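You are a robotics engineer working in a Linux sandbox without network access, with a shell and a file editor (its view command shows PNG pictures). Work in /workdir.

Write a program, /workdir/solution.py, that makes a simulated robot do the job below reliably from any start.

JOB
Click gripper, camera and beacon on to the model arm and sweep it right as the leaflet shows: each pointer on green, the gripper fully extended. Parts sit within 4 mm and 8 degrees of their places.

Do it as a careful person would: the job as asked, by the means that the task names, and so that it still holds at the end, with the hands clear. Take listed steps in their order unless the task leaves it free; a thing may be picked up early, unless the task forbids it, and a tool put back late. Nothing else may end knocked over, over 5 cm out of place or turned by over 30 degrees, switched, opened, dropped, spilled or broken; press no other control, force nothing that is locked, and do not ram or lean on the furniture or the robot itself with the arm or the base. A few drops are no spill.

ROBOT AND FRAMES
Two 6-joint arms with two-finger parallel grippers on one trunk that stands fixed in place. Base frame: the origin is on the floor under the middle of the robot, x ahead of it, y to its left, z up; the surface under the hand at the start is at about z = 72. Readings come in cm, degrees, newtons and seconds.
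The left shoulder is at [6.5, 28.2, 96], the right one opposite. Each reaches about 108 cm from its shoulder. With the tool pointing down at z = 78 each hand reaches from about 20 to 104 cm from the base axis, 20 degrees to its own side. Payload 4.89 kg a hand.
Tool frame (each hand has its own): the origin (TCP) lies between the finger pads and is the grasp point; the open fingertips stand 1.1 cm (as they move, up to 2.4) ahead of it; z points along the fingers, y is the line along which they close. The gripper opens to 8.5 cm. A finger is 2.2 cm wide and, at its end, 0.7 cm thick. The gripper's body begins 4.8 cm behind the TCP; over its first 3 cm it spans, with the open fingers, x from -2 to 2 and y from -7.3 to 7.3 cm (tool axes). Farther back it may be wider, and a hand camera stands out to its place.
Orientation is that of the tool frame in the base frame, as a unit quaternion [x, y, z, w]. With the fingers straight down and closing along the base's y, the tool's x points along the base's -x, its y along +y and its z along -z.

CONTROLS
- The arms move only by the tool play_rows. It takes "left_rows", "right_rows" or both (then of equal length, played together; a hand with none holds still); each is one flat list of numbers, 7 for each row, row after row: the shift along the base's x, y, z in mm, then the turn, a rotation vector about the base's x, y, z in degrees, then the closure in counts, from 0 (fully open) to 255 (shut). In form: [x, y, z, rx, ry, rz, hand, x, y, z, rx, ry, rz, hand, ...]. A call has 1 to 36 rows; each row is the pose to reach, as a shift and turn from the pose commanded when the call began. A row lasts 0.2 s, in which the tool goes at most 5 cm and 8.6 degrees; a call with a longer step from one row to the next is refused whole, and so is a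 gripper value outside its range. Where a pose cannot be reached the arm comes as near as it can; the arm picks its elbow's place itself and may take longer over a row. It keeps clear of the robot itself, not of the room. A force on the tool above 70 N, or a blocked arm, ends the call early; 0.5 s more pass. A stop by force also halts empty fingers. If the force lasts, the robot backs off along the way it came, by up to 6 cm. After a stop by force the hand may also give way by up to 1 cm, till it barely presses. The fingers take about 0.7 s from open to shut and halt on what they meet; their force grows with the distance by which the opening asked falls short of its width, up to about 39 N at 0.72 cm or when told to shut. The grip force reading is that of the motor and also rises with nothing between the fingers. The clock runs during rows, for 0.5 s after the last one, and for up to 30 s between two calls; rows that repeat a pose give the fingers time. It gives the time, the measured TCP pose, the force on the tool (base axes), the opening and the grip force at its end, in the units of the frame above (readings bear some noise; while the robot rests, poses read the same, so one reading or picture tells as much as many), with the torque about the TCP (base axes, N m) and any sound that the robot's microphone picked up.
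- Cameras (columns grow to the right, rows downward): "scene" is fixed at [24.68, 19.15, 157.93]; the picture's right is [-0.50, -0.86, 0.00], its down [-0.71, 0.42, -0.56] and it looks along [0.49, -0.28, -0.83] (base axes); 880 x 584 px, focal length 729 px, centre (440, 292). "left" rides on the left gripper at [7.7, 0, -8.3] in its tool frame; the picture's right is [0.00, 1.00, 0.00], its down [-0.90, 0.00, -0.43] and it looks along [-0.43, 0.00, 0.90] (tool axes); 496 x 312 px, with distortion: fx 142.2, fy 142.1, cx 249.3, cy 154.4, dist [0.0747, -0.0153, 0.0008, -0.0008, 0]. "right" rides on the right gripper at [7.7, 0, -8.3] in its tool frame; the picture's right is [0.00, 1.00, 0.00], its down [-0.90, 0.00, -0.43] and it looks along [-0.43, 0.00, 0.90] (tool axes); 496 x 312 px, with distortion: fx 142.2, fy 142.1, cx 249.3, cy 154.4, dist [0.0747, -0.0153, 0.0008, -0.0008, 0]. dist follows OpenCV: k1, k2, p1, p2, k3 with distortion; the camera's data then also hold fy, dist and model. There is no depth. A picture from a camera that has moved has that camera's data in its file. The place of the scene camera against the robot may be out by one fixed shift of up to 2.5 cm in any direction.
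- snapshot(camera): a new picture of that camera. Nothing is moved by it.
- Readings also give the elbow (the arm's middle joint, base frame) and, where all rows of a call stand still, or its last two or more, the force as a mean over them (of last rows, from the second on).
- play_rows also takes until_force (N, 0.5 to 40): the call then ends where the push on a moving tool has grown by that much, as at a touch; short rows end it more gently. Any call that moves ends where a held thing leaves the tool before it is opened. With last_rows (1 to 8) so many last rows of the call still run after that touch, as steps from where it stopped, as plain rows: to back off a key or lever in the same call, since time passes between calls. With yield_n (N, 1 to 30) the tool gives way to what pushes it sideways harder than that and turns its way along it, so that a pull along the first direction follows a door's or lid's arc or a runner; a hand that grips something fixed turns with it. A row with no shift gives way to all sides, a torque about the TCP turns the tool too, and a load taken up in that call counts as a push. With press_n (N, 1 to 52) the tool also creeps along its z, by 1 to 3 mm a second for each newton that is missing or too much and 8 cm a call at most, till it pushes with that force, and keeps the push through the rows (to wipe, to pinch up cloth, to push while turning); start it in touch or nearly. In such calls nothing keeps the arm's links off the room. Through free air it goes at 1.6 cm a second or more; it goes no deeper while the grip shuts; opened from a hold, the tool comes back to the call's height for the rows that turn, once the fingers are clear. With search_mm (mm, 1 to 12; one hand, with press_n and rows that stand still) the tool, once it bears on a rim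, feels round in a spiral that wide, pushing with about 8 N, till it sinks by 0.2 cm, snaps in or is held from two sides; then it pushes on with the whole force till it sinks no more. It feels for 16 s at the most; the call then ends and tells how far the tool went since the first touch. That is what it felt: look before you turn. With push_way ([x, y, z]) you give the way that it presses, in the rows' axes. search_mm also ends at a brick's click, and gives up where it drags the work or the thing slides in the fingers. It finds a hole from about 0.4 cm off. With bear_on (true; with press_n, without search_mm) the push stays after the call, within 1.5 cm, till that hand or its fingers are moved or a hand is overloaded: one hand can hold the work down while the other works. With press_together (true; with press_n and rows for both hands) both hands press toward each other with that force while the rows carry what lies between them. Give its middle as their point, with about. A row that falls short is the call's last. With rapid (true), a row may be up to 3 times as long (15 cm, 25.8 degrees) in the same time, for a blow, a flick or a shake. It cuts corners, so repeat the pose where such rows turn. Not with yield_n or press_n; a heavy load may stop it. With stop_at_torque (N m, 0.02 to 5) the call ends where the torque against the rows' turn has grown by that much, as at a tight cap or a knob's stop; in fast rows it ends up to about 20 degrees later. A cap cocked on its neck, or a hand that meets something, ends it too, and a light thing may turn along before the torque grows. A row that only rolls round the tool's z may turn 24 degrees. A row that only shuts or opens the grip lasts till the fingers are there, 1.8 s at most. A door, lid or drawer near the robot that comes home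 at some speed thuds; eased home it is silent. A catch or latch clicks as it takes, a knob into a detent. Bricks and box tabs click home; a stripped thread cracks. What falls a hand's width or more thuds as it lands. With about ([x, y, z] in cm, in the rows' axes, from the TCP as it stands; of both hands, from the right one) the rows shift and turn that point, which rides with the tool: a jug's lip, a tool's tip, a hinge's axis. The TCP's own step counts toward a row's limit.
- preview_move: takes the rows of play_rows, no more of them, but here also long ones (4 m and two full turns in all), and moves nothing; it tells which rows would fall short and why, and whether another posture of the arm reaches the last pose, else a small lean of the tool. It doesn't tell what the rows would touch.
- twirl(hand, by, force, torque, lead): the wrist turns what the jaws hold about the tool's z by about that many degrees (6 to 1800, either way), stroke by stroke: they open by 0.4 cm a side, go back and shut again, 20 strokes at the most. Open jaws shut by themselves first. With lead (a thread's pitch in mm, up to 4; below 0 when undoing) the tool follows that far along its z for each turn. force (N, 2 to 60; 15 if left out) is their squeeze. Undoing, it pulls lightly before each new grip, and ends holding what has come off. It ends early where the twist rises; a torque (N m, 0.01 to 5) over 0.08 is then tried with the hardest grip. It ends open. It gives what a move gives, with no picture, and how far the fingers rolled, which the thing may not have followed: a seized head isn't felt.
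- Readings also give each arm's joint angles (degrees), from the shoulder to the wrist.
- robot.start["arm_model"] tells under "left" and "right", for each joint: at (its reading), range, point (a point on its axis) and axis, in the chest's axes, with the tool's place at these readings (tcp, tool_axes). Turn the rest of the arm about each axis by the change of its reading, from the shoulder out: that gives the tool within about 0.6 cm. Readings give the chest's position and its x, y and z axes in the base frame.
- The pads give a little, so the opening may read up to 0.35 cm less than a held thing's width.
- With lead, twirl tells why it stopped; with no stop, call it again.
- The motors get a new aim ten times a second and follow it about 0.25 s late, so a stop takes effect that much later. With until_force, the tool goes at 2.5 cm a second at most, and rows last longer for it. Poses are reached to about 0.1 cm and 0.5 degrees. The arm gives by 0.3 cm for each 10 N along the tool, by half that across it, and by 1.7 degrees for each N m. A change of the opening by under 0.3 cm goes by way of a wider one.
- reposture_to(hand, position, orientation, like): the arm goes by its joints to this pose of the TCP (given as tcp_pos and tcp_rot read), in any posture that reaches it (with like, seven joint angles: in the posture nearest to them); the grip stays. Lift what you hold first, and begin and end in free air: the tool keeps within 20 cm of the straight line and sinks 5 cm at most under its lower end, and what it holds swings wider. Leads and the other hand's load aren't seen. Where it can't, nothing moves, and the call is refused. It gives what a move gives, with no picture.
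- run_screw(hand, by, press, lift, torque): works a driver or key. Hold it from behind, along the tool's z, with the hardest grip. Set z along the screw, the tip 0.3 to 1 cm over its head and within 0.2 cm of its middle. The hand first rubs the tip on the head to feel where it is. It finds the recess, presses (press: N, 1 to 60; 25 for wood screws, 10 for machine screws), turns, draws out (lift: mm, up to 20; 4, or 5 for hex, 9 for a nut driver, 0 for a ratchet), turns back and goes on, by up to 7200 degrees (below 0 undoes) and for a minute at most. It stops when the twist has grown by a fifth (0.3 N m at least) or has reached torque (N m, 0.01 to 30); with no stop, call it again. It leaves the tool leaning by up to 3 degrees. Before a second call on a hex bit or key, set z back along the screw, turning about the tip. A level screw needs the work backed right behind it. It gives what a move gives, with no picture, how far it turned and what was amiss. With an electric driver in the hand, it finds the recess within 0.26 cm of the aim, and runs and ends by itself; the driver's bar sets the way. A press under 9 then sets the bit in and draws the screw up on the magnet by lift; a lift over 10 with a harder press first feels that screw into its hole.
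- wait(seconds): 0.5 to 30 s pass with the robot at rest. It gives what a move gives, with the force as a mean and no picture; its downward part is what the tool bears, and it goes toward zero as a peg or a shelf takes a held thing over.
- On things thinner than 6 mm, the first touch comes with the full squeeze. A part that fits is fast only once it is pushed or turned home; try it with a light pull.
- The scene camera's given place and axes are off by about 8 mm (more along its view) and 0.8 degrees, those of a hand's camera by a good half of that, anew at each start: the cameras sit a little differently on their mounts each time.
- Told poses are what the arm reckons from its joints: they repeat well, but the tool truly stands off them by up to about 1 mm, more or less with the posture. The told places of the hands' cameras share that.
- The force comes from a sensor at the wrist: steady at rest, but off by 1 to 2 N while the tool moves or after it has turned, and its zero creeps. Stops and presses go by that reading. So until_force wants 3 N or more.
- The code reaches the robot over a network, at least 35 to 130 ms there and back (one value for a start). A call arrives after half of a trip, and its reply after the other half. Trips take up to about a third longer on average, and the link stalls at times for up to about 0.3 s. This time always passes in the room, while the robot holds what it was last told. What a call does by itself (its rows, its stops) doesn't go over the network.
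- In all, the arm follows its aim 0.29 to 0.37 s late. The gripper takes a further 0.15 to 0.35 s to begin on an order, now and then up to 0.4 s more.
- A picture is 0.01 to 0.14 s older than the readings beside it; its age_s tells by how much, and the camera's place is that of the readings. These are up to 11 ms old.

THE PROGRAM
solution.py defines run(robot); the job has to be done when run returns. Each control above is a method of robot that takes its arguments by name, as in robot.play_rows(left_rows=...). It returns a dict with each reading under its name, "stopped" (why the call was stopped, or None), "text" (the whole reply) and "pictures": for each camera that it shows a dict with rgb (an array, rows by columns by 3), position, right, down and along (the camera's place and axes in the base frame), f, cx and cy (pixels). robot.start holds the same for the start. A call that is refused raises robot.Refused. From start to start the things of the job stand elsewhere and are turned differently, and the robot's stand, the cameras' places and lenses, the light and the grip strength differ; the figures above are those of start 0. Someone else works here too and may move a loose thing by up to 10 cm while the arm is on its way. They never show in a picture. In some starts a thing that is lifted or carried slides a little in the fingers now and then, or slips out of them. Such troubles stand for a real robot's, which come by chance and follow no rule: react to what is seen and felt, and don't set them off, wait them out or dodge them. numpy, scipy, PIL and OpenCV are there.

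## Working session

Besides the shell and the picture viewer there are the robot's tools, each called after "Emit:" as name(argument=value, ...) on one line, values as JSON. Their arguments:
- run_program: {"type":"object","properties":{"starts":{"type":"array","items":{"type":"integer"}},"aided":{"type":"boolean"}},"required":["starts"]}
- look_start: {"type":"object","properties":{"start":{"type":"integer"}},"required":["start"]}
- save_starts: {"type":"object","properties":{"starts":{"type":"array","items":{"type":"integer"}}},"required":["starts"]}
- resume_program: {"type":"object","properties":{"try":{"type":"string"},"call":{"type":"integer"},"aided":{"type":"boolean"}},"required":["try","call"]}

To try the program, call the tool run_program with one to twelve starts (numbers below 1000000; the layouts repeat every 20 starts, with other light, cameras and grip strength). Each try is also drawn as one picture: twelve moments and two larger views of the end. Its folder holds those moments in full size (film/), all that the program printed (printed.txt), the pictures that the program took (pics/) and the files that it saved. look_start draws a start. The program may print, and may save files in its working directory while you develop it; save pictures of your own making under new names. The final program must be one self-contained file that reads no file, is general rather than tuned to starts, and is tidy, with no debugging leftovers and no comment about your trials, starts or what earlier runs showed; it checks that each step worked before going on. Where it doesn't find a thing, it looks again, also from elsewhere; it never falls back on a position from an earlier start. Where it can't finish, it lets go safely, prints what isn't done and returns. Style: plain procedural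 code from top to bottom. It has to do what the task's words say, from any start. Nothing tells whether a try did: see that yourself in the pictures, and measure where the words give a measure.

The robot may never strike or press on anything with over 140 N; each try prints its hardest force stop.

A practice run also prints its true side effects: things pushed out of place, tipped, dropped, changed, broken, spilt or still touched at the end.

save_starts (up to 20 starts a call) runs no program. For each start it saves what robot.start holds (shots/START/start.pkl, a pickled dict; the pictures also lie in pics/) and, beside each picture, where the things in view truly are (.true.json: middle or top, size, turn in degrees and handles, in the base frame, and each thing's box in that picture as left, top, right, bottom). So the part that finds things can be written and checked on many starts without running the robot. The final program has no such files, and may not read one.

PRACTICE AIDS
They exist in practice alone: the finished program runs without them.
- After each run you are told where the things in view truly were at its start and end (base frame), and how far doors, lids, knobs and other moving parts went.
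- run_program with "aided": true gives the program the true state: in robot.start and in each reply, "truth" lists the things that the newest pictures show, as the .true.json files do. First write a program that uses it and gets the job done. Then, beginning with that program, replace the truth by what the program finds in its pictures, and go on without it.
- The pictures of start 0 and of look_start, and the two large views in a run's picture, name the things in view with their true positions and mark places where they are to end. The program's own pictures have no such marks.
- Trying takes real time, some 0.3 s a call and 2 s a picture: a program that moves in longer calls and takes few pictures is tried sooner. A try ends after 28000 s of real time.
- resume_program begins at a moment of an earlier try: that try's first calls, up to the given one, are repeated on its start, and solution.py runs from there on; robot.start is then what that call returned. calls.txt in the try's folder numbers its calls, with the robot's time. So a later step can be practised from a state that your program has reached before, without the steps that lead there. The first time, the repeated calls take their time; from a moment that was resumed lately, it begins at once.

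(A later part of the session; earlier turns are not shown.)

```bash
cd /workdir/w; cat src/60_finding.py src/70_looking.py
```

```text
# ---------------------------------------------------------------- finding things in pictures

def make_view(hand, picture):
    image = balanced(picture["rgb"])
    return SimpleNamespace(hand=hand, lens=picture, image=image, tones=(image @ OPPONENT.T).astype(np.float32),
                           told=camera_frame(picture), opening=round(min(hand.opening, FULLY_OPEN), 1))


def snapshot(cell, hand):
    return make_view(hand, cell.robot.snapshot(camera=hand.side)["pictures"][hand.side])


def from_base(view):
    """The base frame as the camera sees it, with the error of the camera's mount taken out."""
    return inv(view.told @ view.hand.mount_error)


def from_tool(view):
    return inv(view.hand.mount @ view.hand.mount_error)


def own_hand(view, with_load=True):
    """The solids of the hand that carries the camera, and of what it holds, in the camera's frame."""
    pieces = [(from_tool(view), hand_solids(view.opening))]
    if view.hand.held and with_load:
        pieces.append((from_tool(view) @ view.hand.hold, PARTS[view.hand.held].solids))
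    return placed(pieces)


def known_solids(cell, view, but=None):
    """The model and the loose parts in the camera's frame."""
    return placed([(from_base(view), standing_model(cell) + loose_solids(cell, but))])


def fit(views, bodies, frames_at, backdrops, spread, reaches):
    """Moves bodies until their outlines lie on the edges in the views.

    frames_at(change, view) gives the bodies' frames in the camera's frame, and spread tells how large each
    number of the change is likely to be. Returns the change, and the share of the outlines that matches."""
    spread = np.array(spread, float)
    change, match = np.zeros(len(spread)), 0.0
    body_of = np.array([k for k, solids in enumerate(bodies) for _ in solids])
    for reach in reaches:
        misses, weights = [], []
        for view, backdrop in zip(views, backdrops):
            frames = np.array([frames_at(change + step, view) for step in np.vstack([0 * spread, np.diag(spread) / 100])])
            edges = find_edges(view, placed(zip(frames[0], bodies)) + backdrop, len(body_of), reach)
            if edges is not None:
                moves = (frames @ inv(frames[0]))[:, body_of[edges.owner], :3]
                points = dot(moves[..., :3], edges.points[:, None]) + moves[..., 3]
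                misses.append(dot(pixels_of(view, points) - edges.pixels, edges.normal))
                weights.append(edges.weight)
        if not misses:
            return change, 0.0
        misses, weights = np.hstack(misses), np.hstack(weights)
        miss, slopes, step = misses[0], (misses[1:] - misses[0]).T * 100, 0 * spread
        for _ in range(6):
            trust = slopes.T * weights / (1 + ((miss + slopes @ step) / (0.35 * reach)) ** 2) / max(1, reach / 2) ** 2
            step = np.linalg.solve(trust @ slopes + np.eye(len(spread)), -trust @ miss - change / spread)
        change = change + step * spread
        match = dot(weights, np.exp(-((miss + slopes @ step) / 0.8) ** 2)) / (len(miss) + 10)
    return change, match


def best_of(results):
    """Of pairs of a frame and its match, the one that matches best."""
    return max(results, key=lambda result: result[1])


def changed_model(cell, change):
    return frame(change[:3]) @ cell.base @ spin(Z, change[3]), cell.joints + change[4:9]


def fit_model(cell, views, slack, reaches, least=MATCH):
    """Fits the model's place and joints, given how far off they may be. False if its outlines are not there."""
    def frames_at(change, view):
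        return from_base(view) @ link_frames(*changed_model(cell, change))

    backdrops = [own_hand(view) + placed([(from_base(view), loose_solids(cell))]) for view in views]
    spread = slack * np.array([1, 1, 0.5, 3, 5, 5, 5, 7, 0.6])
    change, match = fit(views, model_solids(cell), frames_at, backdrops, spread, reaches)
    if match > least:
        cell.base, cell.joints = changed_model(cell, change)
        cell.table = cell.base[2, 3]
    return match > least


def fit_mount(cell, hand, views):
    """Finds how the hand's camera truly sits, from the model seen from several sides and from the finger pads."""
    def frames_at(change, view):
        error = inv(frame(change[9:12], change[12:]))
        return [*(error @ from_base(view) @ link_frames(*changed_model(cell, change))), error @ from_tool(view)]

    pads = hand_solids(views[0].opening)[:2]
    backdrops = [own_hand(view)[2:] + placed([(from_base(view), loose_solids(cell))]) for view in views]
    spread = [0.7, 0.7, 0.5, 2, 3, 3, 3, 4, 0.3, 0.3, 0.3, 0.4, 0.6, 0.6, 0.6]
    change, match = fit(views, model_solids(cell) + [pads], frames_at, backdrops, spread, (8, 6, 4, 3, 2, 1.5))
    if match > MATCH:
        cell.base, cell.joints = changed_model(cell, change)
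        cell.table = cell.base[2, 3]
        hand.mount_error, hand.calibrated = hand.mount_error @ frame(change[9:12], change[12:]), True
    return match > MATCH


def fit_part(cell, name, pose, views, spread, reaches):
    """Fits a part from a first guess of its frame. Returns the frame and how well it matches."""
    middle = frame(carry(pose, Z * PARTS[name].middle))

    def moved(change):
        return middle @ frame(change[:3], change[3:]) @ inv(middle) @ pose

    backdrops = [own_hand(view) + known_solids(cell, view, name) for view in views]
    change, match = fit(views, [PARTS[name].solids], lambda change, view: [from_base(view) @ moved(change)],
                        backdrops, spread, reaches)
    return moved(change), match


def fit_hold(cell, hand, view):
    """Measures how the part lies between the pads, where it may have slid down or swung, if it can be seen."""
    part = PARTS[hand.held]
    middle = frame(carry(hand.hold, Z * np.mean(part.band)))
    backdrop = own_hand(view, with_load=False) + known_solids(cell, view)
    down = unit(hand.tool[2, :3] * [-1, 0, -1])

    def attempt(slid, swung):
        def moved(change):
            shift = down * (slid + change[0]) + np.cross(Y, down) * change[1]
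            return middle @ frame(shift, Y * (swung + change[2])) @ inv(middle) @ hand.hold

        change, match = fit([view], [part.solids], lambda change, _: [from_tool(view) @ moved(change)], [backdrop],
                            (0.12, 0.05, 0.8 + 1.5 * (slid > 0) + abs(swung) / 4), (3, 2, 1.5))
        return moved(change), match - 0.06 * (slid > 0) - 0.2 * (swung != 0)

    hold, match = best_of(attempt(*guess) for guess in product((0, 0.25, 0.5, 0.8), (0, -14, 14)))
    if match > FAINT_MATCH:
        hand.hold = hold


def resting_poses(name, spot, tilt, rolls=(0, 45, 90, 135)):
    """The frames of a part that rests at this tilt with its middle over a spot."""
    part = PARTS[name]
    rolls = rolls if tilt == 90 and part.symmetry > 90 else (0,)
    turns = [spin(X, tilt) @ spin(Z, roll) @ frame(-Z * part.middle) for roll in rolls]
    return [frame(spot - Z * carry(turn, corners_of(name))[:, 2].min(), Z * yaw) @ turn
            for turn in turns for yaw in range(0, 360 if tilt == 90 else part.symmetry, 30)]


def fit_resting(cell, name, spot, views):
    """The frame of a part that stands, lies or leans near a spot, and how well it matches."""
    results = []
    for tilts, lean in (((0,), 1.5), ((90, 180), 10)):
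        rough = [fit_part(cell, name, pose, views, (0.8, 0.8, 0.7, lean, lean, 20), (7, 5, 3, 2))
                 for tilt in tilts for pose in resting_poses(name, spot, tilt)]
        results += [fit_part(cell, name, pose, views, (0.3, 0.3, 0.2, lean, lean, 8), (3, 2, 1.5, 1.5))
                    for pose, _ in sorted(rough, key=lambda result: -result[1])[:4]]
        pose, match = best_of(results)
        if match > GOOD_MATCH:
            break
    return pose, match


def uncovered(view, solids):
    """A picture that is 1 where none of the solids (in the camera's frame) is seen, and NaN where one is."""
    rows, columns = view.image.shape[:2]
    lens = view.lens
    pixels = np.stack(np.meshgrid(np.arange(1.0, columns, 2), np.arange(1.0, rows, 2)), -1)
    matrix = np.array([[lens["f"], 0, lens["cx"]], [0, lens["fy"], lens["cy"]], [0, 0, 1]])
    rays = cv2.undistortPoints(pixels.reshape(-1, 1, 2), matrix, np.array(lens["dist"]))[:, 0]
    hits = first_hit(solids, np.c_[rays, np.ones(len(rays))])[0].reshape(pixels.shape[:2]) >= 0
    covered = cv2.resize(cv2.dilate(hits.astype(np.uint8), np.ones((5, 5))), (columns, rows))
    return np.where(covered, np.nan, 1).astype(np.float32)


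def showing(view, colour):
    """1 where the picture has this colour, else 0. Plain is the bare table."""
    hue, strength, light = cv2.split(cv2.cvtColor(view.image, cv2.COLOR_RGB2HSV))
    if colour == "black":
        return (light < 0.36) & (strength * light < 0.09)
    if colour == "pale":
        return (light > 0.45) & (strength < 0.25)
    if colour == "plain":
        return (light > 0.65) & (strength < 0.2) & (abs(cv2.blur(light, (2, 2)) - cv2.blur(light, (9, 9))) < 0.035)
    low, high, least = HUES[colour]
    return (hue > low) & (hue < high) & (strength > least) & (light > 0.2)


def layers(views, images, points):
    """What each view's image shows at a 2-D array of points of the room."""
    return np.array([read(image, pixels_of(view, carry(from_base(view), points))) for view, image in zip(views, images)])


def colour_map(views, masks, colour, height):
    """For each cell of the map, the share of the views that see the colour there at this height."""
    seen = layers(views, [showing(view, colour) * mask for view, mask in zip(views, masks)], MAP + Z * height)
    return np.nansum(seen, 0) / np.maximum(np.isfinite(seen).sum(0), 2)


def blobs(share, size):
    """Keeps the spots of about this size in a map and drops the wide patches."""
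    return cv2.GaussianBlur(share, (0, 0), size / 3 / CELL) - 1.5 * cv2.GaussianBlur(share, (0, 0), 1.6 * size / CELL)


def find_model(cell, views):
    """Tries every place and heading of the model against its coloured spots, and fits the best one."""
    masks = [uncovered(view, own_hand(view)) for view in views]
    frames = link_frames(np.eye(4), cell.joints)
    spots = [carry(frames[link], place) for _, link, place in LANDMARKS]
    maps = [np.sqrt(blobs(colour_map(views, masks, mark[0], cell.table + spot[2]), 3).clip(0))
            for mark, spot in zip(LANDMARKS, spots)]
    best = 0
    for yaw in range(0, 360, 2):
        shifts = carry(spin(Z, yaw), spots)[:, :2] / CELL
        score = sum(np.roll(share, -shift.round().astype(int), (0, 1)) for share, shift in zip(maps, shifts))
        if score.max() > best:
            best, base = score.max(), frame(MAP[np.unravel_index(score.argmax(), score.shape)] + Z * cell.table, Z * yaw)
    if best > 0:
        before, cell.base = cell.base, base
        if fit_model(cell, views, 0.5, (6, 4, 3, 2, 2), ROUGH_MATCH):
            return True
        cell.base = before
    return False


def find_spots(cell, name, views):
    """The likeliest spots of the table round the model for a part, by its colour."""
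    part = PARTS[name]
    masks = [uncovered(view, own_hand(view) + [s for s in known_solids(cell, view, name) if s.colour not in ("grey", "white")])
             for view in views]
    on_table = cv2.GaussianBlur(colour_map(views, masks, "pale", cell.table), (0, 0), 3.5 / CELL)
    score = blobs(colour_map(views, masks, part.colour, cell.table + part.middle), 2.2) * (2 * on_table - 0.5).clip(0, 1)
    score *= (1 - (norm((MAP - cell.base[:3, 3])[..., :2], axis=-1) / 54) ** 4).clip(0)
    score[least_gap(MAP[:, :, None] + Z * (cell.table + 2), 0, cell.leaflet) < -1] = 0
    score[least_gap(MAP[:, :, None] + Z * (cell.table + 4), 0, standing_model(cell)) < 0.5] = 0
    spots = []
    while len(spots) < 3 and score.max() > 0.07:
        spots.append(MAP[np.unravel_index(score.argmax(), score.shape)] + Z * cell.table)
        score[norm((MAP - spots[-1])[..., :2], axis=-1) < 5] = 0
    return spots


def find_leaflet(cell, views):
    """The leaflet as an obstacle: the leaning plane on which all views agree about the print. None if there is none."""
    inks = []
    for view in views:
        light = view.image.mean(2)
        ink = cv2.morphologyEx(light, cv2.MORPH_BLACKHAT, np.ones((7, 7))).clip(0, 0.35)
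        inks.append((cv2.GaussianBlur(ink, (0, 0), 1.2) - cv2.GaussianBlur(ink, (0, 0), 5))
                    * uncovered(view, own_hand(view) + known_solids(cell, view)))
    along = np.arange(-45, 45, 0.6)
    sheet = along[:, None, None] * Y + np.linspace(0.15, 0.95, 30)[:, None] * LEAFLET_TOP
    window = int(LEAFLET_WIDTH / 0.6) - 3

    def agreement(place):
        pose = frame((place[0], cell.base[1, 3] + 20, cell.table), Z * place[1])
        seen = layers(views, inks, carry(pose, sheet))
        pairs = (np.nansum(seen, 0) ** 2 - np.nansum(seen ** 2, 0)) / np.maximum(np.isfinite(seen).sum(0), 2) ** 2
        sums = np.convolve(pairs.mean(1), np.ones(window) / window, "valid")
        return pose @ frame(Y * (along[sums.argmax()] + 0.3 * window)), sums.max()

    rough = max(product(np.arange(65, 115, 1.5), range(-40, 41, 4)), key=lambda place: agreement(place)[1])
    pose, score = best_of(agreement(np.add(rough, step)) for step in product((-1, -0.5, 0, 0.5, 1), range(-3, 4)))
    side = [(-0.8, 0, 0), LEAFLET_TOP + (-0.4, 0, 0.8), LEAFLET_TOP + (7, 0, 0.8), (20.5, 0, 0)]
    corners = [corner + Y * end for corner in side for end in span(LEAFLET_WIDTH + 6)]
    return [solid("white", carry(pose, corners))] if score > 1e-5 else None


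# ---------------------------------------------------------------- looking about

# From where the left hand looks over the table: x, y and how far it leans forward. The right hand mirrors them.
STATIONS = [(66, 25, 8), (56, 15, -5), (68, 7, 8), (56, -3, -5), (66, -11, 8), (68, -6, 42), (68, 9, 42), (68, 24, 42)]


def use(cell, hand):
    """Makes this the working hand: the other one is parked, and its camera is calibrated."""
    for other in cell.hands.values():
        if other is not hand:
            park(cell, other)
    cell.hand = hand
    for _ in range(3):
        if not hand.calibrated:
            views = look(cell, model_middle(cell), 20, 6)
            if len(views) < 4 or not fit_mount(cell, hand, views):
                survey(cell)
    if not hand.calibrated:
        raise Stuck(f"the {hand.side} camera does not make out the model")


def model_middle(cell):
    return link_frames(cell.base, cell.joints)[[2, 3, 5], :3, 3].mean(0)


def look(cell, target, distance, count, views=()):
    """Adds views of a point, taken by the working hand from different sides, until there are so many."""
    hand, views, solids = cell.hand, list(views), obstacles(cell) + cell.hand.neighbour
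    if not hand.held:
        if clearance(hand.arm, hand.aim, hand_balls(FULLY_OPEN), solids) < 0.3:
            travel(cell, hand, hand.aim @ frame(-Z * STANDOFF))
        set_opening(hand, FULLY_OPEN)
    ways = np.array(list(product(range(0, 360, 30), (12, 32, 52), range(0, 360, 90), (1, 1.25, 1.7))))
    eyes = np.array([frame(target, Z * heading) @ spin(Y, 180 - slant) @ frame(-Z * distance * far, Z * twist)
                     for heading, slant, twist, far in ways])
    tools = eyes @ inv(hand.mount)
    costs = strain(hand.arm, tools) + 2.5 * (ways[:, 3] - 1) + cell.random.uniform(0, 0.1, len(ways))
    costs += 2 * np.maximum(tools[:, 2, 2] + 0.75, 0)
    while len(views) < count and np.isfinite(costs).any():
        effort = abs(posture(hand.arm, tools) - posture(hand.arm, hand.aim)).max(1)
        alike = sum(np.maximum(eyes[:, :3, 2] @ view.told[:3, 2] - 0.6, 0) * 8
                    + np.maximum(eyes[:, :3, 0] @ view.told[:3, 0], 0) * (count > 3) for view in views)
        best = np.argmin(costs + 0.6 * effort + alike)
        costs[best] = np.inf
        sight = np.linspace(eyes[best, :3, 3], target - 5 * eyes[best, :3, 2], 12)
        if least_gap(sight, 0, solids) > 0.5 and travel(cell, hand, tools[best], 2.5):
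            views.append(snapshot(cell, hand))
    return views


def survey(cell):
    """Looks over the whole table from high up, and finds the model and the leaflet. Returns the views."""
    hand = cell.hand
    side = np.sign(hand.arm.foot[1])
    for attempt in range(3):
        shift = np.array([-4, -7 * side, 2]) * attempt + cell.random.uniform(-1.5, 1.5, 3) * [1, 1, 0]
        views = [snapshot(cell, hand) for x, y, lean in STATIONS
                 if travel(cell, hand, frame(shift + (x, y * side, 104), Y * (180 - lean)), 2.5)]
        if views and find_model(cell, views):
            cell.leaflet = find_leaflet(cell, views) or cell.leaflet
            if cell.leaflet:
                cell.overview = views
                return views
    raise Stuck("the model or its leaflet is nowhere to be seen")


def look_at_model(cell, views=(), count=2):
    """Measures the model anew with the working hand, and searches for it if it has been moved."""
    for attempt in range(3):
        views = look(cell, model_middle(cell), 20, count, views)
        if fit_model(cell, views, 0.4, (7, 5, 3, 2, 1.5)):
            return views
        if attempt or not views or not find_model(cell, views):
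            survey(cell)
        views = ()
    raise Stuck("the model cannot be made out")


def use_nearer(cell, point):
    """Changes hands if a point is far for the working hand and well nearer for the other one."""
    use(cell, min(cell.hands.values(), key=lambda hand: max(norm((point - hand.arm.foot)[:2]), 80) - 8 * (hand is cell.hand)))


def look_at_part(cell, name, guess):
    """Measures a loose part at a guessed frame, or near it. False if it is not there."""
    for attempt in range(4):
        cell.loose[name], middle = guess, carry(guess, Z * PARTS[name].middle)
        use_nearer(cell, middle)
        views = look(cell, middle, 17, 3)
        if len(views) < 2:
            break
        spots = {norm((spot - middle)[:2]): spot for spot in find_spots(cell, name, views)}
        pose, match = fit_part(cell, name, guess, views, (0.3, 0.3, 0.2, 1.5, 1.5, 5), (4, 3, 2, 1.5))
        match *= name in cell.matches and match > MATCH
        if match < GOOD_MATCH and min(spots, default=9) < 3:
            pose, match = best_of([(pose, match), fit_resting(cell, name, spots[min(spots)], views)])
        if match > (FAIR_MATCH if attempt else MATCH):
            cell.loose[name], cell.matches[name] = pose, match
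            return True
        cell.matches.pop(name, None)
        guess = pose if match > FAIR_MATCH else next((frame(spot) for away, spot in spots.items() if 3 <= away < 25), None)
        if guess is None:
            break
    del cell.loose[name]
    return False


def look_at_seat(cell, name):
    """Measures a part that has fallen on to its seat. False if it is not there."""
    guess = seat_of(cell, name) @ frame(Z * 0.4)
    views = look(cell, carry(guess, Z * 1.5), 16, 3)
    pose, match = fit_part(cell, name, guess, views, (0.3, 0.3, 0.4, 4, 4, 6), (6, 4, 3, 2, 1.5))
    if match > MATCH:
        cell.loose[name], cell.matches[name] = pose, match
    return match > MATCH


def locate(cell, name):
    """Measures a loose part where it was last seen, or else searches its seat and the table for it."""
    if name in cell.loose and look_at_part(cell, name, cell.loose[name]) or look_at_seat(cell, name):
        return
    for _ in range(3):
        if any(look_at_part(cell, name, frame(spot)) for spot in find_spots(cell, name, survey(cell))):
            return
    raise Stuck(f"the {name} is nowhere to be seen")


def begin(robot):
    """The state of the work: the hands, and what is known of the things on the table."""
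    cell = SimpleNamespace(robot=robot, hands={}, hand=None, table=72.0, base=None, joints=PACKED, leaflet=[],
                           loose={}, matches={}, seated=[], latched=dict.fromkeys(PARTS, False), overview=[],
                           failures=0, random=np.random.default_rng(0))
    for side, sign in (("left", 1), ("right", -1)):
        cell.hands[side] = SimpleNamespace(
            side=side, arm=measure_arm(robot.start, side), closure=0, held=None, hold=None, mount_error=np.eye(4),
            calibrated=False, home=frame((44, 29 * sign, 106), Y * 180),
            neighbour=[block("hand", (22, 51), tuple(sorted((-20 * sign, -50 * sign))), (0, 145))])
    take_readings(cell, robot.start)
    for side, hand in cell.hands.items():
        hand.aim, hand.mount = hand.tool, inv(hand.tool) @ camera_frame(robot.start["pictures"][side])
    return cell


def take_stock(cell):
    """Finds the model, the leaflet and, roughly, the loose parts."""
    park(cell, cell.hands["right"])
    cell.hand = cell.hands["left"]
    views = survey(cell)
    for name in reversed(PARTS):
        if name not in cell.seated and name not in cell.loose:
            for spot in find_spots(cell, name, views)[:1]:
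                cell.loose[name] = frame(spot)
    use(cell, cell.hand)
```

Emit:
run_program(starts=[5,10,0,6], aided=true)

```text
start 5: the program ran to its end; ended at 1032 s after 460 calls; force stops 0; side effects: none; picture: runs/031_start5/film.png
truly, at the start (base frame, cm): beacon middle [66.3, 26.3, 73.9], turned 91.0 degrees; model gripper middle [61.1, -4.0, 74.2], turned 44.0 degrees; model camera middle [75.2, 7.9, 73.9], turned -95.0 degrees; turret middle [77.5, -3.7, 81.0], turned to -45.0 degrees (shut -45.0, open 0.0); upper arm middle [82.8, 1.6, 82.5], turned to -90.0 degrees (shut -90.0, open 45.0); parts block middle [73.5, 22.3, 72.6], turned -90.0 degrees; slide middle [90.2, 9.0, 86.9], slid to -0.0 (shut 0.0, open 3.0); wrist middle [90.8, 9.6, 84.7], turned to 90.0 degrees (shut -30.0, open 90.0); forearm middle [89.0, 7.8, 82.5], turned to -0.0 degrees (shut 0.0, open 110.0)
truly, at the end (base frame, cm): beacon middle [66.3, 26.3, 73.9], turned 91.0 degrees; model gripper middle [87.2, 11.6, 90.3], turned 148.0 degrees; model camera middle [66.0, 12.1, 73.9], turned -180.0 degrees
truly, parts that move: turret turns from -45 (shut) to 0 (open) degrees: -45 at the start, -45 to 0 on the way, -32.3 at the end; upper arm turns from -90 (shut) to 45 (open) degrees: -90 at the start, -90 to -83.9 on the way, -89.9 at the end; slide slides from 0 (shut) to 30 (open) mm: -0 at the start, -0 to 30 on the way, 5.5 at the end; wrist turns from -30 (shut) to 90 (open) degrees: 90 at the start, 86 to 90 on the way, 87.7 at the end; forearm turns from 0 (shut) to 110 (open) degrees: -0 at the start, -0 to 11 on the way, 1.4 at the end
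swing -0.0
[145]     err foot 0.00 z -0.03 swing -0.0
   [149]  snap
[157] ON camera after 31
   [164]  pop
[164] pick camera True left w 2.17 2.21 tilt4
[169] set_down [66.   12.   72.29]
[188] pick camera True left w 2.17 2.21 tilt15
[188] TRIAL camera slid 0.37 swung -3.2 lean 12 cam-1
[191]   hold [0.08 0.   0.37] -0.5 d[0.   0.07 0.11] dyaw-0 tilt0/4
[191]     err foot 0.13 z -0.00 swing -3.7
[193]     err foot 0.13 z -0.00 swing -3.7
   [197]  snap
[205] ON camera after 31
   [212]  pop
[212] pick camera True left w 2.17 2.21 tilt4
[217] set_down [66.   12.   72.28]
[237] wrist l [-47.8  -0.3   0.4  90.3   0.6]
[250] pick camera True left w 2.17 2.21 tilt8
[250] TRIAL camera slid 0.40 swung -3.9 lean 4 cam-1
[253]   hold [0.04 0.   0.47] 0.4 d[0.08 0.03 0.06] dyaw0 tilt0/3
[253]     err foot 0.16 z -0.06 swing -3.5
[255]     err foot 0.16 z -0.06 swing -3.5
   [260]  snap
[268] ON camera after 47
   [275]  pop
[275] pick camera True left w 2.17 2.21 tilt4
[280] set_down [66.   12.   72.31]
[299] pick camera True left w 2.17 2.21 tilt8
[299] TRIAL camera slid 0.50 swung -4.2 lean 4 cam-1
[302]   hold [0.03 0.   0.6 ] 1.6 d[0.04 0.06 0.02] dyaw-0 tilt3/6
[302]     err foot 0.20 z -0.09 swing -2.6
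[304]     err foot 0.20 z -0.09 swing -2.6
   [307]  snap
[315] ON camera after 30
[319]   there True 0.32 d[ 0.01 -0.07  0.16] dyaw-0 tilt3/2
[321]   there False 0.0 d[ 0.01 -0.07  0.16] dyaw-0 tilt3/2
[322] pick camera False left w 2.17 3.84 tilt4
[332] shift camera False left [89.96 13.23 84.49]
[348] turret l [-13.9  -0.2   0.4  87.2   0.6]
[355]   not at [89.96 13.23 84.49]
[361]   on seat? camera True 0.77
   [366]  pop
[369]     err foot 0.09 z +1.27 swing -0.3
[372] set_down [66.07 12.   72.14]
[372] shift camera True left [66.1  12.09 72.07]
[389] turret l [-45.9   3.3   2.   87.3   0.6]
[404] shoulder l [-45.2  -0.4   1.9  87.5   0.6]
[417] pick camera True left w 2.17 2.21 tilt5
[417] TRIAL camera slid 0.38 swung -2.6 lean -8 cam-1
[420]   hold [-0.07  0.    0.62] 3.0 d[ 0.09  0.05 -0.1 ] dyaw1 tilt4/3
[420]     err foot 0.10 z -0.25 swing +0.3
[422]     err foot 0.11 z -0.22 swing +0.4
   [427]  snap
[435] ON camera after 109
   [442]  pop
[443] pick camera True left w 2.17 2.21 tilt4
[449] set_down [66.   12.   72.16]
[459] seat gripper False 0.82 d[ 0.01  0.04 -0.01] dyaw-0 tilt2/1
Stopped: the gripper has come off
[460] end db[-0.03 -0.04  0.17] yaw12.5 j[-32.3    0.1    1.4   87.7    0.55] dj[-12.57  -0.44   0.14  -0.45  -0.05] [] cpu 60
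Done.

start 10: the program ran to its end; ended at 2058 s after 933 calls; force stops 11, the hardest at 101 N; side effects: none; picture: runs/031_start10/film.png
truly, at the start (base frame, cm): beacon middle [69.0, 31.0, 73.9], turned -3.0 degrees; model gripper middle [75.4, 7.7, 74.2], turned -113.0 degrees; model camera middle [80.7, 15.0, 73.9], turned 124.0 degrees; parts block middle [73.5, 22.3, 72.6], turned -90.0 degrees; turret middle [77.5, -3.7, 81.0], turned to -45.0 degrees (shut -45.0, open 0.0); upper arm middle [82.8, 1.6, 82.5], turned to -90.0 degrees (shut -90.0, open 45.0); slide middle [90.2, 9.0, 86.9], slid to -0.0 (shut 0.0, open 3.0); wrist middle [90.8, 9.6, 84.7], turned to 90.0 degrees (shut -30.0, open 90.0); forearm middle [89.0, 7.8, 82.5], turned to -0.0 degrees (shut 0.0, open 110.0); arm leaflet middle [107.6, 23.0, 85.3], turned -80.0 degrees
truly, at the end (base frame, cm): beacon middle [69.0, 31.0, 73.9], turned -3.0 degrees; model gripper middle [87.2, 11.7, 89.5], turned -32.0 degrees; model camera middle [64.0, 14.2, 73.9], turned 180.0 degrees
truly, parts that move: turret turns from -45 (shut) to 0 (open) degrees: -45 at the start, -45 to 0 on the way, -32.3 at the end; upper arm turns from -90 (shut) to 45 (open) degrees: -90 at the start, -90 to -8.8 on the way, -90 at the end; slide slides from 0 (shut) to 30 (open) mm: -0 at the start, -0 to 30 on the way, -0 at the end; wrist turns from -30 (shut) to 90 (open) degrees: 90 at the start, 88.3 to 90 on the way, 88.3 at the end; forearm turns from 0 (shut) to 110 (open) degrees: -0 at the start, -0 to 19.9 on the way, -0 at the end
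 [0.04 0.   0.17] 0.1 d[-0.1  -0.03 -0.27] dyaw1 tilt1/1
[675]     err foot 0.04 z -0.17 swing +0.1
[677]     err foot 0.04 z -0.22 swing +0.1
   [681]  snap
[688] ON camera after 28
   [694]  pop
[695] pick camera True left w 2.17 2.2 tilt0
   [698] 13 (left hand): the force on the tool changed by as muc 
[700] set_down [70.   10.   71.91]
[711] seat gripper False 0.85 d[-0.08 -0.06 -0.02] dyaw1 tilt1/0
Stopped: the gripper has come off
[712] end db[-0.06 -0.   -0.05] yaw0.1 j[-33.5   0.    0.2  90.   -0. ] dj[-0.06 -0.14 -0.16  0.8   0.07] [] cpu 101
[728] survey [111.77  24.    85.64]
[742] pick gripper True left w 2.96 3.0 tilt4
[766] push -0.1986782345766669 left [ 0.03  0.08 -0.2 ] Fz [-0.2, -0.6, 0.3, -0.7, -0.1, -0.0, 0.0, 0.1, 0.1, 0.3, 0.0, -0.5, -0.3, 0.0, 0.6, 0.8, 2.5, 4.2, 6.5] F [-1.   0.8  6.5]
[773] push 0.1500349919724551 left [ 0.02 -0.03  0.15] Fz [7.1, 7.2, 8.5, 10.2] F [-0.8 -0.5 10.2]
[780] push 0.1800348988921397 left [ 0.02 -0.03  0.18] Fz [6.7, 6.5, 8.5, 9.9] F [-0.9  0.   9.9]
[788] seat gripper False 0.76 d[-0.08 -0.05  0.03] dyaw1 tilt0/0
   [800]  pop
[801] pick gripper True left w 2.96 3.0 tilt4
   [810]  snap
[818] ON gripper after 90
[833] pick camera True left w 2.17 2.2 tilt1
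[833] TRIAL camera slid 0.55 swung 1.4 lean 0 cam-1
   [834]  thud
   [835] 3 (left hand): the held thing left the tool; the comman 
[835]   travel failed left [89.   13.9  91.25] [ 77.45  15.05 105.37]
[850] pick camera True left w 2.17 2.2 tilt0
[850] TRIAL camera slid 0.00 swung 0.0 lean 0 cam-1
[853]     err foot 0.01 z -0.08 swing -0.0
[855]     err foot 0.02 z -0.07 swing -0.1
   [858]  snap
[866] ON camera after 48
   [873]  pop
[873] pick camera True left w 2.17 2.2 tilt0
[878] set_down [64.   14.   72.04]
[895] pick camera True left w 2.17 2.24 tilt1
[895] TRIAL camera slid 0.35 swung 0.8 lean -0 cam+1
[897]   hold [0.02 0.   0.58] -0.4 d[-0.05 -0.09 -0.29] dyaw-1 tilt1/1
[897]     err foot 0.05 z -0.23 swing +0.4
[899]     err foot 0.05 z -0.24 swing +0.4
   [903]  snap
[910] ON camera after 28
   [916]  pop
[917] pick camera True left w 2.17 2.2 tilt0
[919]   hold [0.04 0.   0.36] -0.5 d[-0.   -0.02 -0.04] dyaw-0 tilt0/0
   [920] 12 (left hand): the force on the tool changed by as muc 
[922] set_down [64.   14.   71.92]
[932] seat gripper False 0.82 d[-0.04 -0.11 -0.02] dyaw-0 tilt1/2
Stopped: the gripper has come off
[933] end db[-0.04 -0.04 -0.07] yaw0.2 j[-32.3   0.   -0.   88.3  -0. ] dj[-0.21 -0.24  0.03  0.79  0.13] [] cpu 118
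Done.

start 0: the program ran to its end; ended at 1456 s after 654 calls; force stops 0; side effects: none; picture: runs/031_start0/film.png
truly, at the start (base frame, cm): beacon middle [61.7, 14.3, 73.9], turned -30.0 degrees; model gripper middle [62.5, 3.1, 74.2], turned -49.0 degrees; model camera middle [77.6, 5.2, 73.9], turned 107.0 degrees; turret middle [72.5, -13.7, 81.0], turned to -45.0 degrees (shut -45.0, open 0.0); upper arm middle [77.8, -8.4, 82.5], turned to -90.0 degrees (shut -90.0, open 45.0); slide middle [85.2, -1.0, 86.9], slid to -0.0 (shut 0.0, open 3.0); forearm middle [84.0, -2.2, 82.5], turned to -0.0 degrees (shut 0.0, open 110.0); wrist middle [85.8, -0.4, 84.7], turned to 90.0 degrees (shut -30.0, open 90.0); parts block middle [74.6, 2.9, 72.6], turned -75.0 degrees; arm leaflet middle [96.9, 9.8, 85.3], turned -75.0 degrees
truly, at the end (base frame, cm): beacon middle [61.7, 14.3, 73.9], turned -30.0 degrees; model gripper middle [84.1, 0.4, 89.5], turned 140.0 degrees; model camera middle [86.0, 2.6, 86.3], turned 141.0 degrees; turret middle [72.5, -13.7, 81.0], turned to -39.5 degrees (shut -45.0, open 0.0)
truly, parts that move: turret turns from -45 (shut) to 0 (open) degrees: -45 at the start, -45 to -7.4 on the way, -39.5 at the end; upper arm turns from -90 (shut) to 45 (open) degrees: -90 at the start, -90 to -82.1 on the way, -90 at the end; slide slides from 0 (shut) to 30 (open) mm: -0 at the start, -0 to 30 on the way, -0 at the end; forearm turns from 0 (shut) to 110 (open) degrees: -0 at the start, -0 to 1.1 on the way, -0 at the end; wrist turns from -30 (shut) to 90 (open) degrees: 90 at the start, 87.7 to 90 on the way, 87.7 at the end

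   [392]  snap
[399] ON camera after 130
[404]   there False 0.18 d[-0.    0.05 -0.06] dyaw0 tilt0/1
[405] pick camera False left w 2.17 3.8 tilt4
   [423]  pop
[423] pick camera True left w 2.17 2.21 tilt7
[423] TRIAL camera slid 0.43 swung 2.5 lean 4 cam+1
[425]   hold [-0.17  0.    0.57] -3.6 d[ 0.01 -0.08 -0.22] dyaw1 tilt2/1
[425]     err foot 0.02 z -0.16 swing -1.0
[427]   hold [-0.09  0.    0.38] 1.1 d[-0.07 -0.02 -0.35] dyaw-0 tilt3/2
[427]     err foot 0.07 z -0.55 swing +0.1
   [432]  snap
[440] ON camera after 31
   [448]  pop
[448] pick camera True left w 2.17 2.21 tilt0
[450]   hold [-0.13  0.    0.09] -1.8 d[-0.04 -0.09 -0.03] dyaw0 tilt2/0
   [451] 13 (left hand): the force on the tool changed by as muc 
[453] set_down [70.   14.   71.92]
[471] pick camera True left w 2.17 2.21 tilt4
[471] TRIAL camera slid 0.45 swung 4.1 lean -0 cam+1
[473]   hold [-0.13  0.    0.48] -3.2 d[-0.04  0.03 -0.06] dyaw1 tilt3/4
[473]     err foot 0.04 z -0.04 swing +0.8
[475]     err foot 0.02 z -0.07 swing +0.7
   [479]  snap
[487] ON camera after 30
[492]   there False 0.16 d[ 0.   -0.04 -0.07] dyaw1 tilt1/0
[493] pick camera False left w 2.17 3.8 tilt4
[504] shift camera False left [85.73  2.54 84.45]
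[521] turret l [-13.8  -0.1   0.5  89.8   0. ]
[542]   not at [85.73  2.54 84.45]
[548]   on seat? camera True 0.72
   [554]  pop
[556]   hold [-0.02  0.    0.17] 3.3 d[ 0.03  0.04 -0.1 ] dyaw3 tilt2/0
[556]     err foot 0.35 z +1.07 swing -2.1
[559] set_down [70.05 14.   71.98]
[559] shift camera True left [69.99 14.   71.94]
[576] turret l [-39.8  -0.3   0.3  90.3   0.1]
[590] pick camera True left w 2.17 2.21 tilt6
[590] TRIAL camera slid 0.53 swung -1.6 lean 4 cam-1
[592]   hold [0.05 0.   0.88] -1.0 d[ 0.07  0.03 -0.11] dyaw-0 tilt1/1
[592]     err foot 0.09 z -0.35 swing -2.6
[594]     err foot 0.09 z -0.36 swing -2.6
   [598]  snap
[606] ON camera after 109
   [613]  pop
[613] pick camera True left w 2.17 2.21 tilt4
[615]   hold [-0.13  0.    0.1 ] -1.9 d[-0.02 -0.09 -0.12] dyaw0 tilt2/0
[618] set_down [70.   14.   72.01]
[637] pick camera True left w 2.17 2.21 tilt8
[637] TRIAL camera slid 0.40 swung 3.8 lean 4 cam+1
[640]   hold [-0.11  0.    0.71] -1.1 d[-0.   -0.02 -0.15] dyaw0 tilt3/5
[640]     err foot 0.13 z -0.32 swing +2.7
[642]     err foot 0.13 z -0.33 swing +2.8
   [646]  snap
[653] ON camera after 31
[654] end db[-0.   -0.04 -0.14] yaw-0.4 j[-39.5   0.   -0.   87.7  -0. ] dj[ 0.48  0.11  0.69 -0.7   0.01] ['gripper', 'camera'] cpu 96
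Done.

start 6: the program ran to its end; ended at 4523 s after 1741 calls; force stops 0; side effects: none; picture: runs/031_start6/film.png
truly, at the start (base frame, cm): beacon middle [91.8, 21.6, 73.9], turned 26.0 degrees; model gripper middle [65.5, 7.8, 74.2], turned -165.0 degrees; model camera middle [72.5, 26.4, 73.9], turned 145.0 degrees; parts block middle [68.5, 26.8, 72.6], turned -103.0 degrees; turret middle [77.5, -3.7, 81.0], turned to -45.0 degrees (shut -45.0, open 0.0); upper arm middle [82.8, 1.6, 82.5], turned to -90.0 degrees (shut -90.0, open 45.0)
truly, at the end (base frame, cm): beacon middle [91.8, 21.6, 73.9], turned 26.0 degrees; model gripper middle [90.1, 9.3, 90.8], turned 136.0 degrees; model camera middle [76.0, 14.1, 73.9], turned 45.0 degrees; parts block middle [68.5, 26.8, 72.6], turned -103.0 degrees
truly, parts that move: turret turns from -45 (shut) to 0 (open) degrees: -45 at the start, -45 to -44 on the way, -44 at the end; upper arm turns from -90 (shut) to 45 (open) degrees: -90 at the start, -90 to -88.1 on the way, -90 at the end; slide slides from 0 (shut) to 30 (open) mm: -0 at the start, -0 to 30 on the way, 13.1 at the end; wrist turns from -30 (shut) to 90 (open) degrees: 90 at the start, 88 to 90 on the way, 89.2 at the end; forearm turns from 0 (shut) to 110 (open) degrees: -0 at the start, -0 to 0.1 on the way, -0 at the end
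68.   14.   71.97]
Stopped: the camera does not click on
[1412] end db[-0.09 -0.05 -0.03] yaw-0.1 j[-44.     0.    -0.    89.2    1.31] dj[-0.04 -0.22  0.24 -0.02  0.1 ] ['gripper'] cpu 600
[1428] survey [115.54  28.33  85.64]
[1442] pick camera True left w 2.17 2.2 tilt0
[1444]     err foot 0.00 z -0.05 swing +0.1
[1447] set_down [76.   14.   71.99]
[1461] pick camera True left w 2.17 2.2 tilt0
[1463]     err foot 0.00 z -0.04 swing +0.0
[1466] set_down [76.   14.   71.99]
[1480] pick camera True left w 2.17 2.2 tilt0
[1482]     err foot 0.01 z -0.06 swing -0.2
[1485] set_down [76.   14.   71.99]
[1499] pick camera True left w 2.17 2.2 tilt0
[1502]     err foot 0.02 z -0.04 swing -0.1
[1505] set_down [76.   14.   71.99]
[1519] pick camera True left w 2.17 2.2 tilt0
[1521]     err foot 0.01 z -0.06 swing -0.2
[1524] set_down [76.   14.   71.99]
[1537] pick camera True left w 2.17 2.2 tilt0
[1540]     err foot 0.01 z -0.04 swing -0.0
[1543] set_down [76.   14.   71.99]
[1556] pick camera True left w 1.95 2.0 tilt0
[1558]     err foot 0.01 z -0.04 swing +0.1
[1561] set_down [76.   14.   71.99]
[1575] pick camera True left w 1.95 2.0 tilt0
[1577]     err foot 0.03 z -0.04 swing -0.1
[1580] set_down [76.   14.   71.99]
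[1594] pick camera True left w 2.17 2.2 tilt0
[1596]     err foot 0.02 z -0.02 swing -0.1
[1599] set_down [76.   14.   71.99]
[1613] pick camera True left w 2.17 2.2 tilt0
[1615]     err foot 0.02 z -0.05 swing -0.1
[1618] set_down [76.   14.   71.99]
[1633] pick camera True right w 1.95 2.0 tilt4
[1635]     err foot 0.00 z -0.07 swing -0.1
[1638] set_down [76.   14.   71.99]
[1657] pick camera True right w 2.17 2.2 tilt0
[1659]     err foot 0.06 z +0.03 swing -0.4
[1662] set_down [76.   14.   71.99]
[1677] pick camera True left w 2.17 2.2 tilt0
[1680]     err foot 0.02 z -0.01 swing -0.1
[1683] set_down [76.   14.   71.99]
[1697] pick camera True left w 2.17 2.2 tilt0
[1699]     err foot 0.03 z -0.04 swing -0.3
[1702] set_down [76.   14.   71.99]
[1716] pick camera True left w 2.17 2.2 tilt0
[1718]     err foot 0.02 z -0.05 swing +0.1
[1721] set_down [76.   14.   71.99]
[1735] pick camera True left w 2.17 2.2 tilt0
[1737]     err foot 0.04 z -0.00 swing -0.1
   [1738] 13 (left hand): the force on the tool changed by as muc 
[1740] set_down [76.   14.   71.99]
Stopped: the camera does not click on
[1741] end db[-0.1  -0.03 -0.01] yaw-0.1 j[-44.     0.    -0.    89.2    1.31] dj[-0.06 -0.35  0.35  0.15  0.09] ['gripper'] cpu 776
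Not done: camera
```

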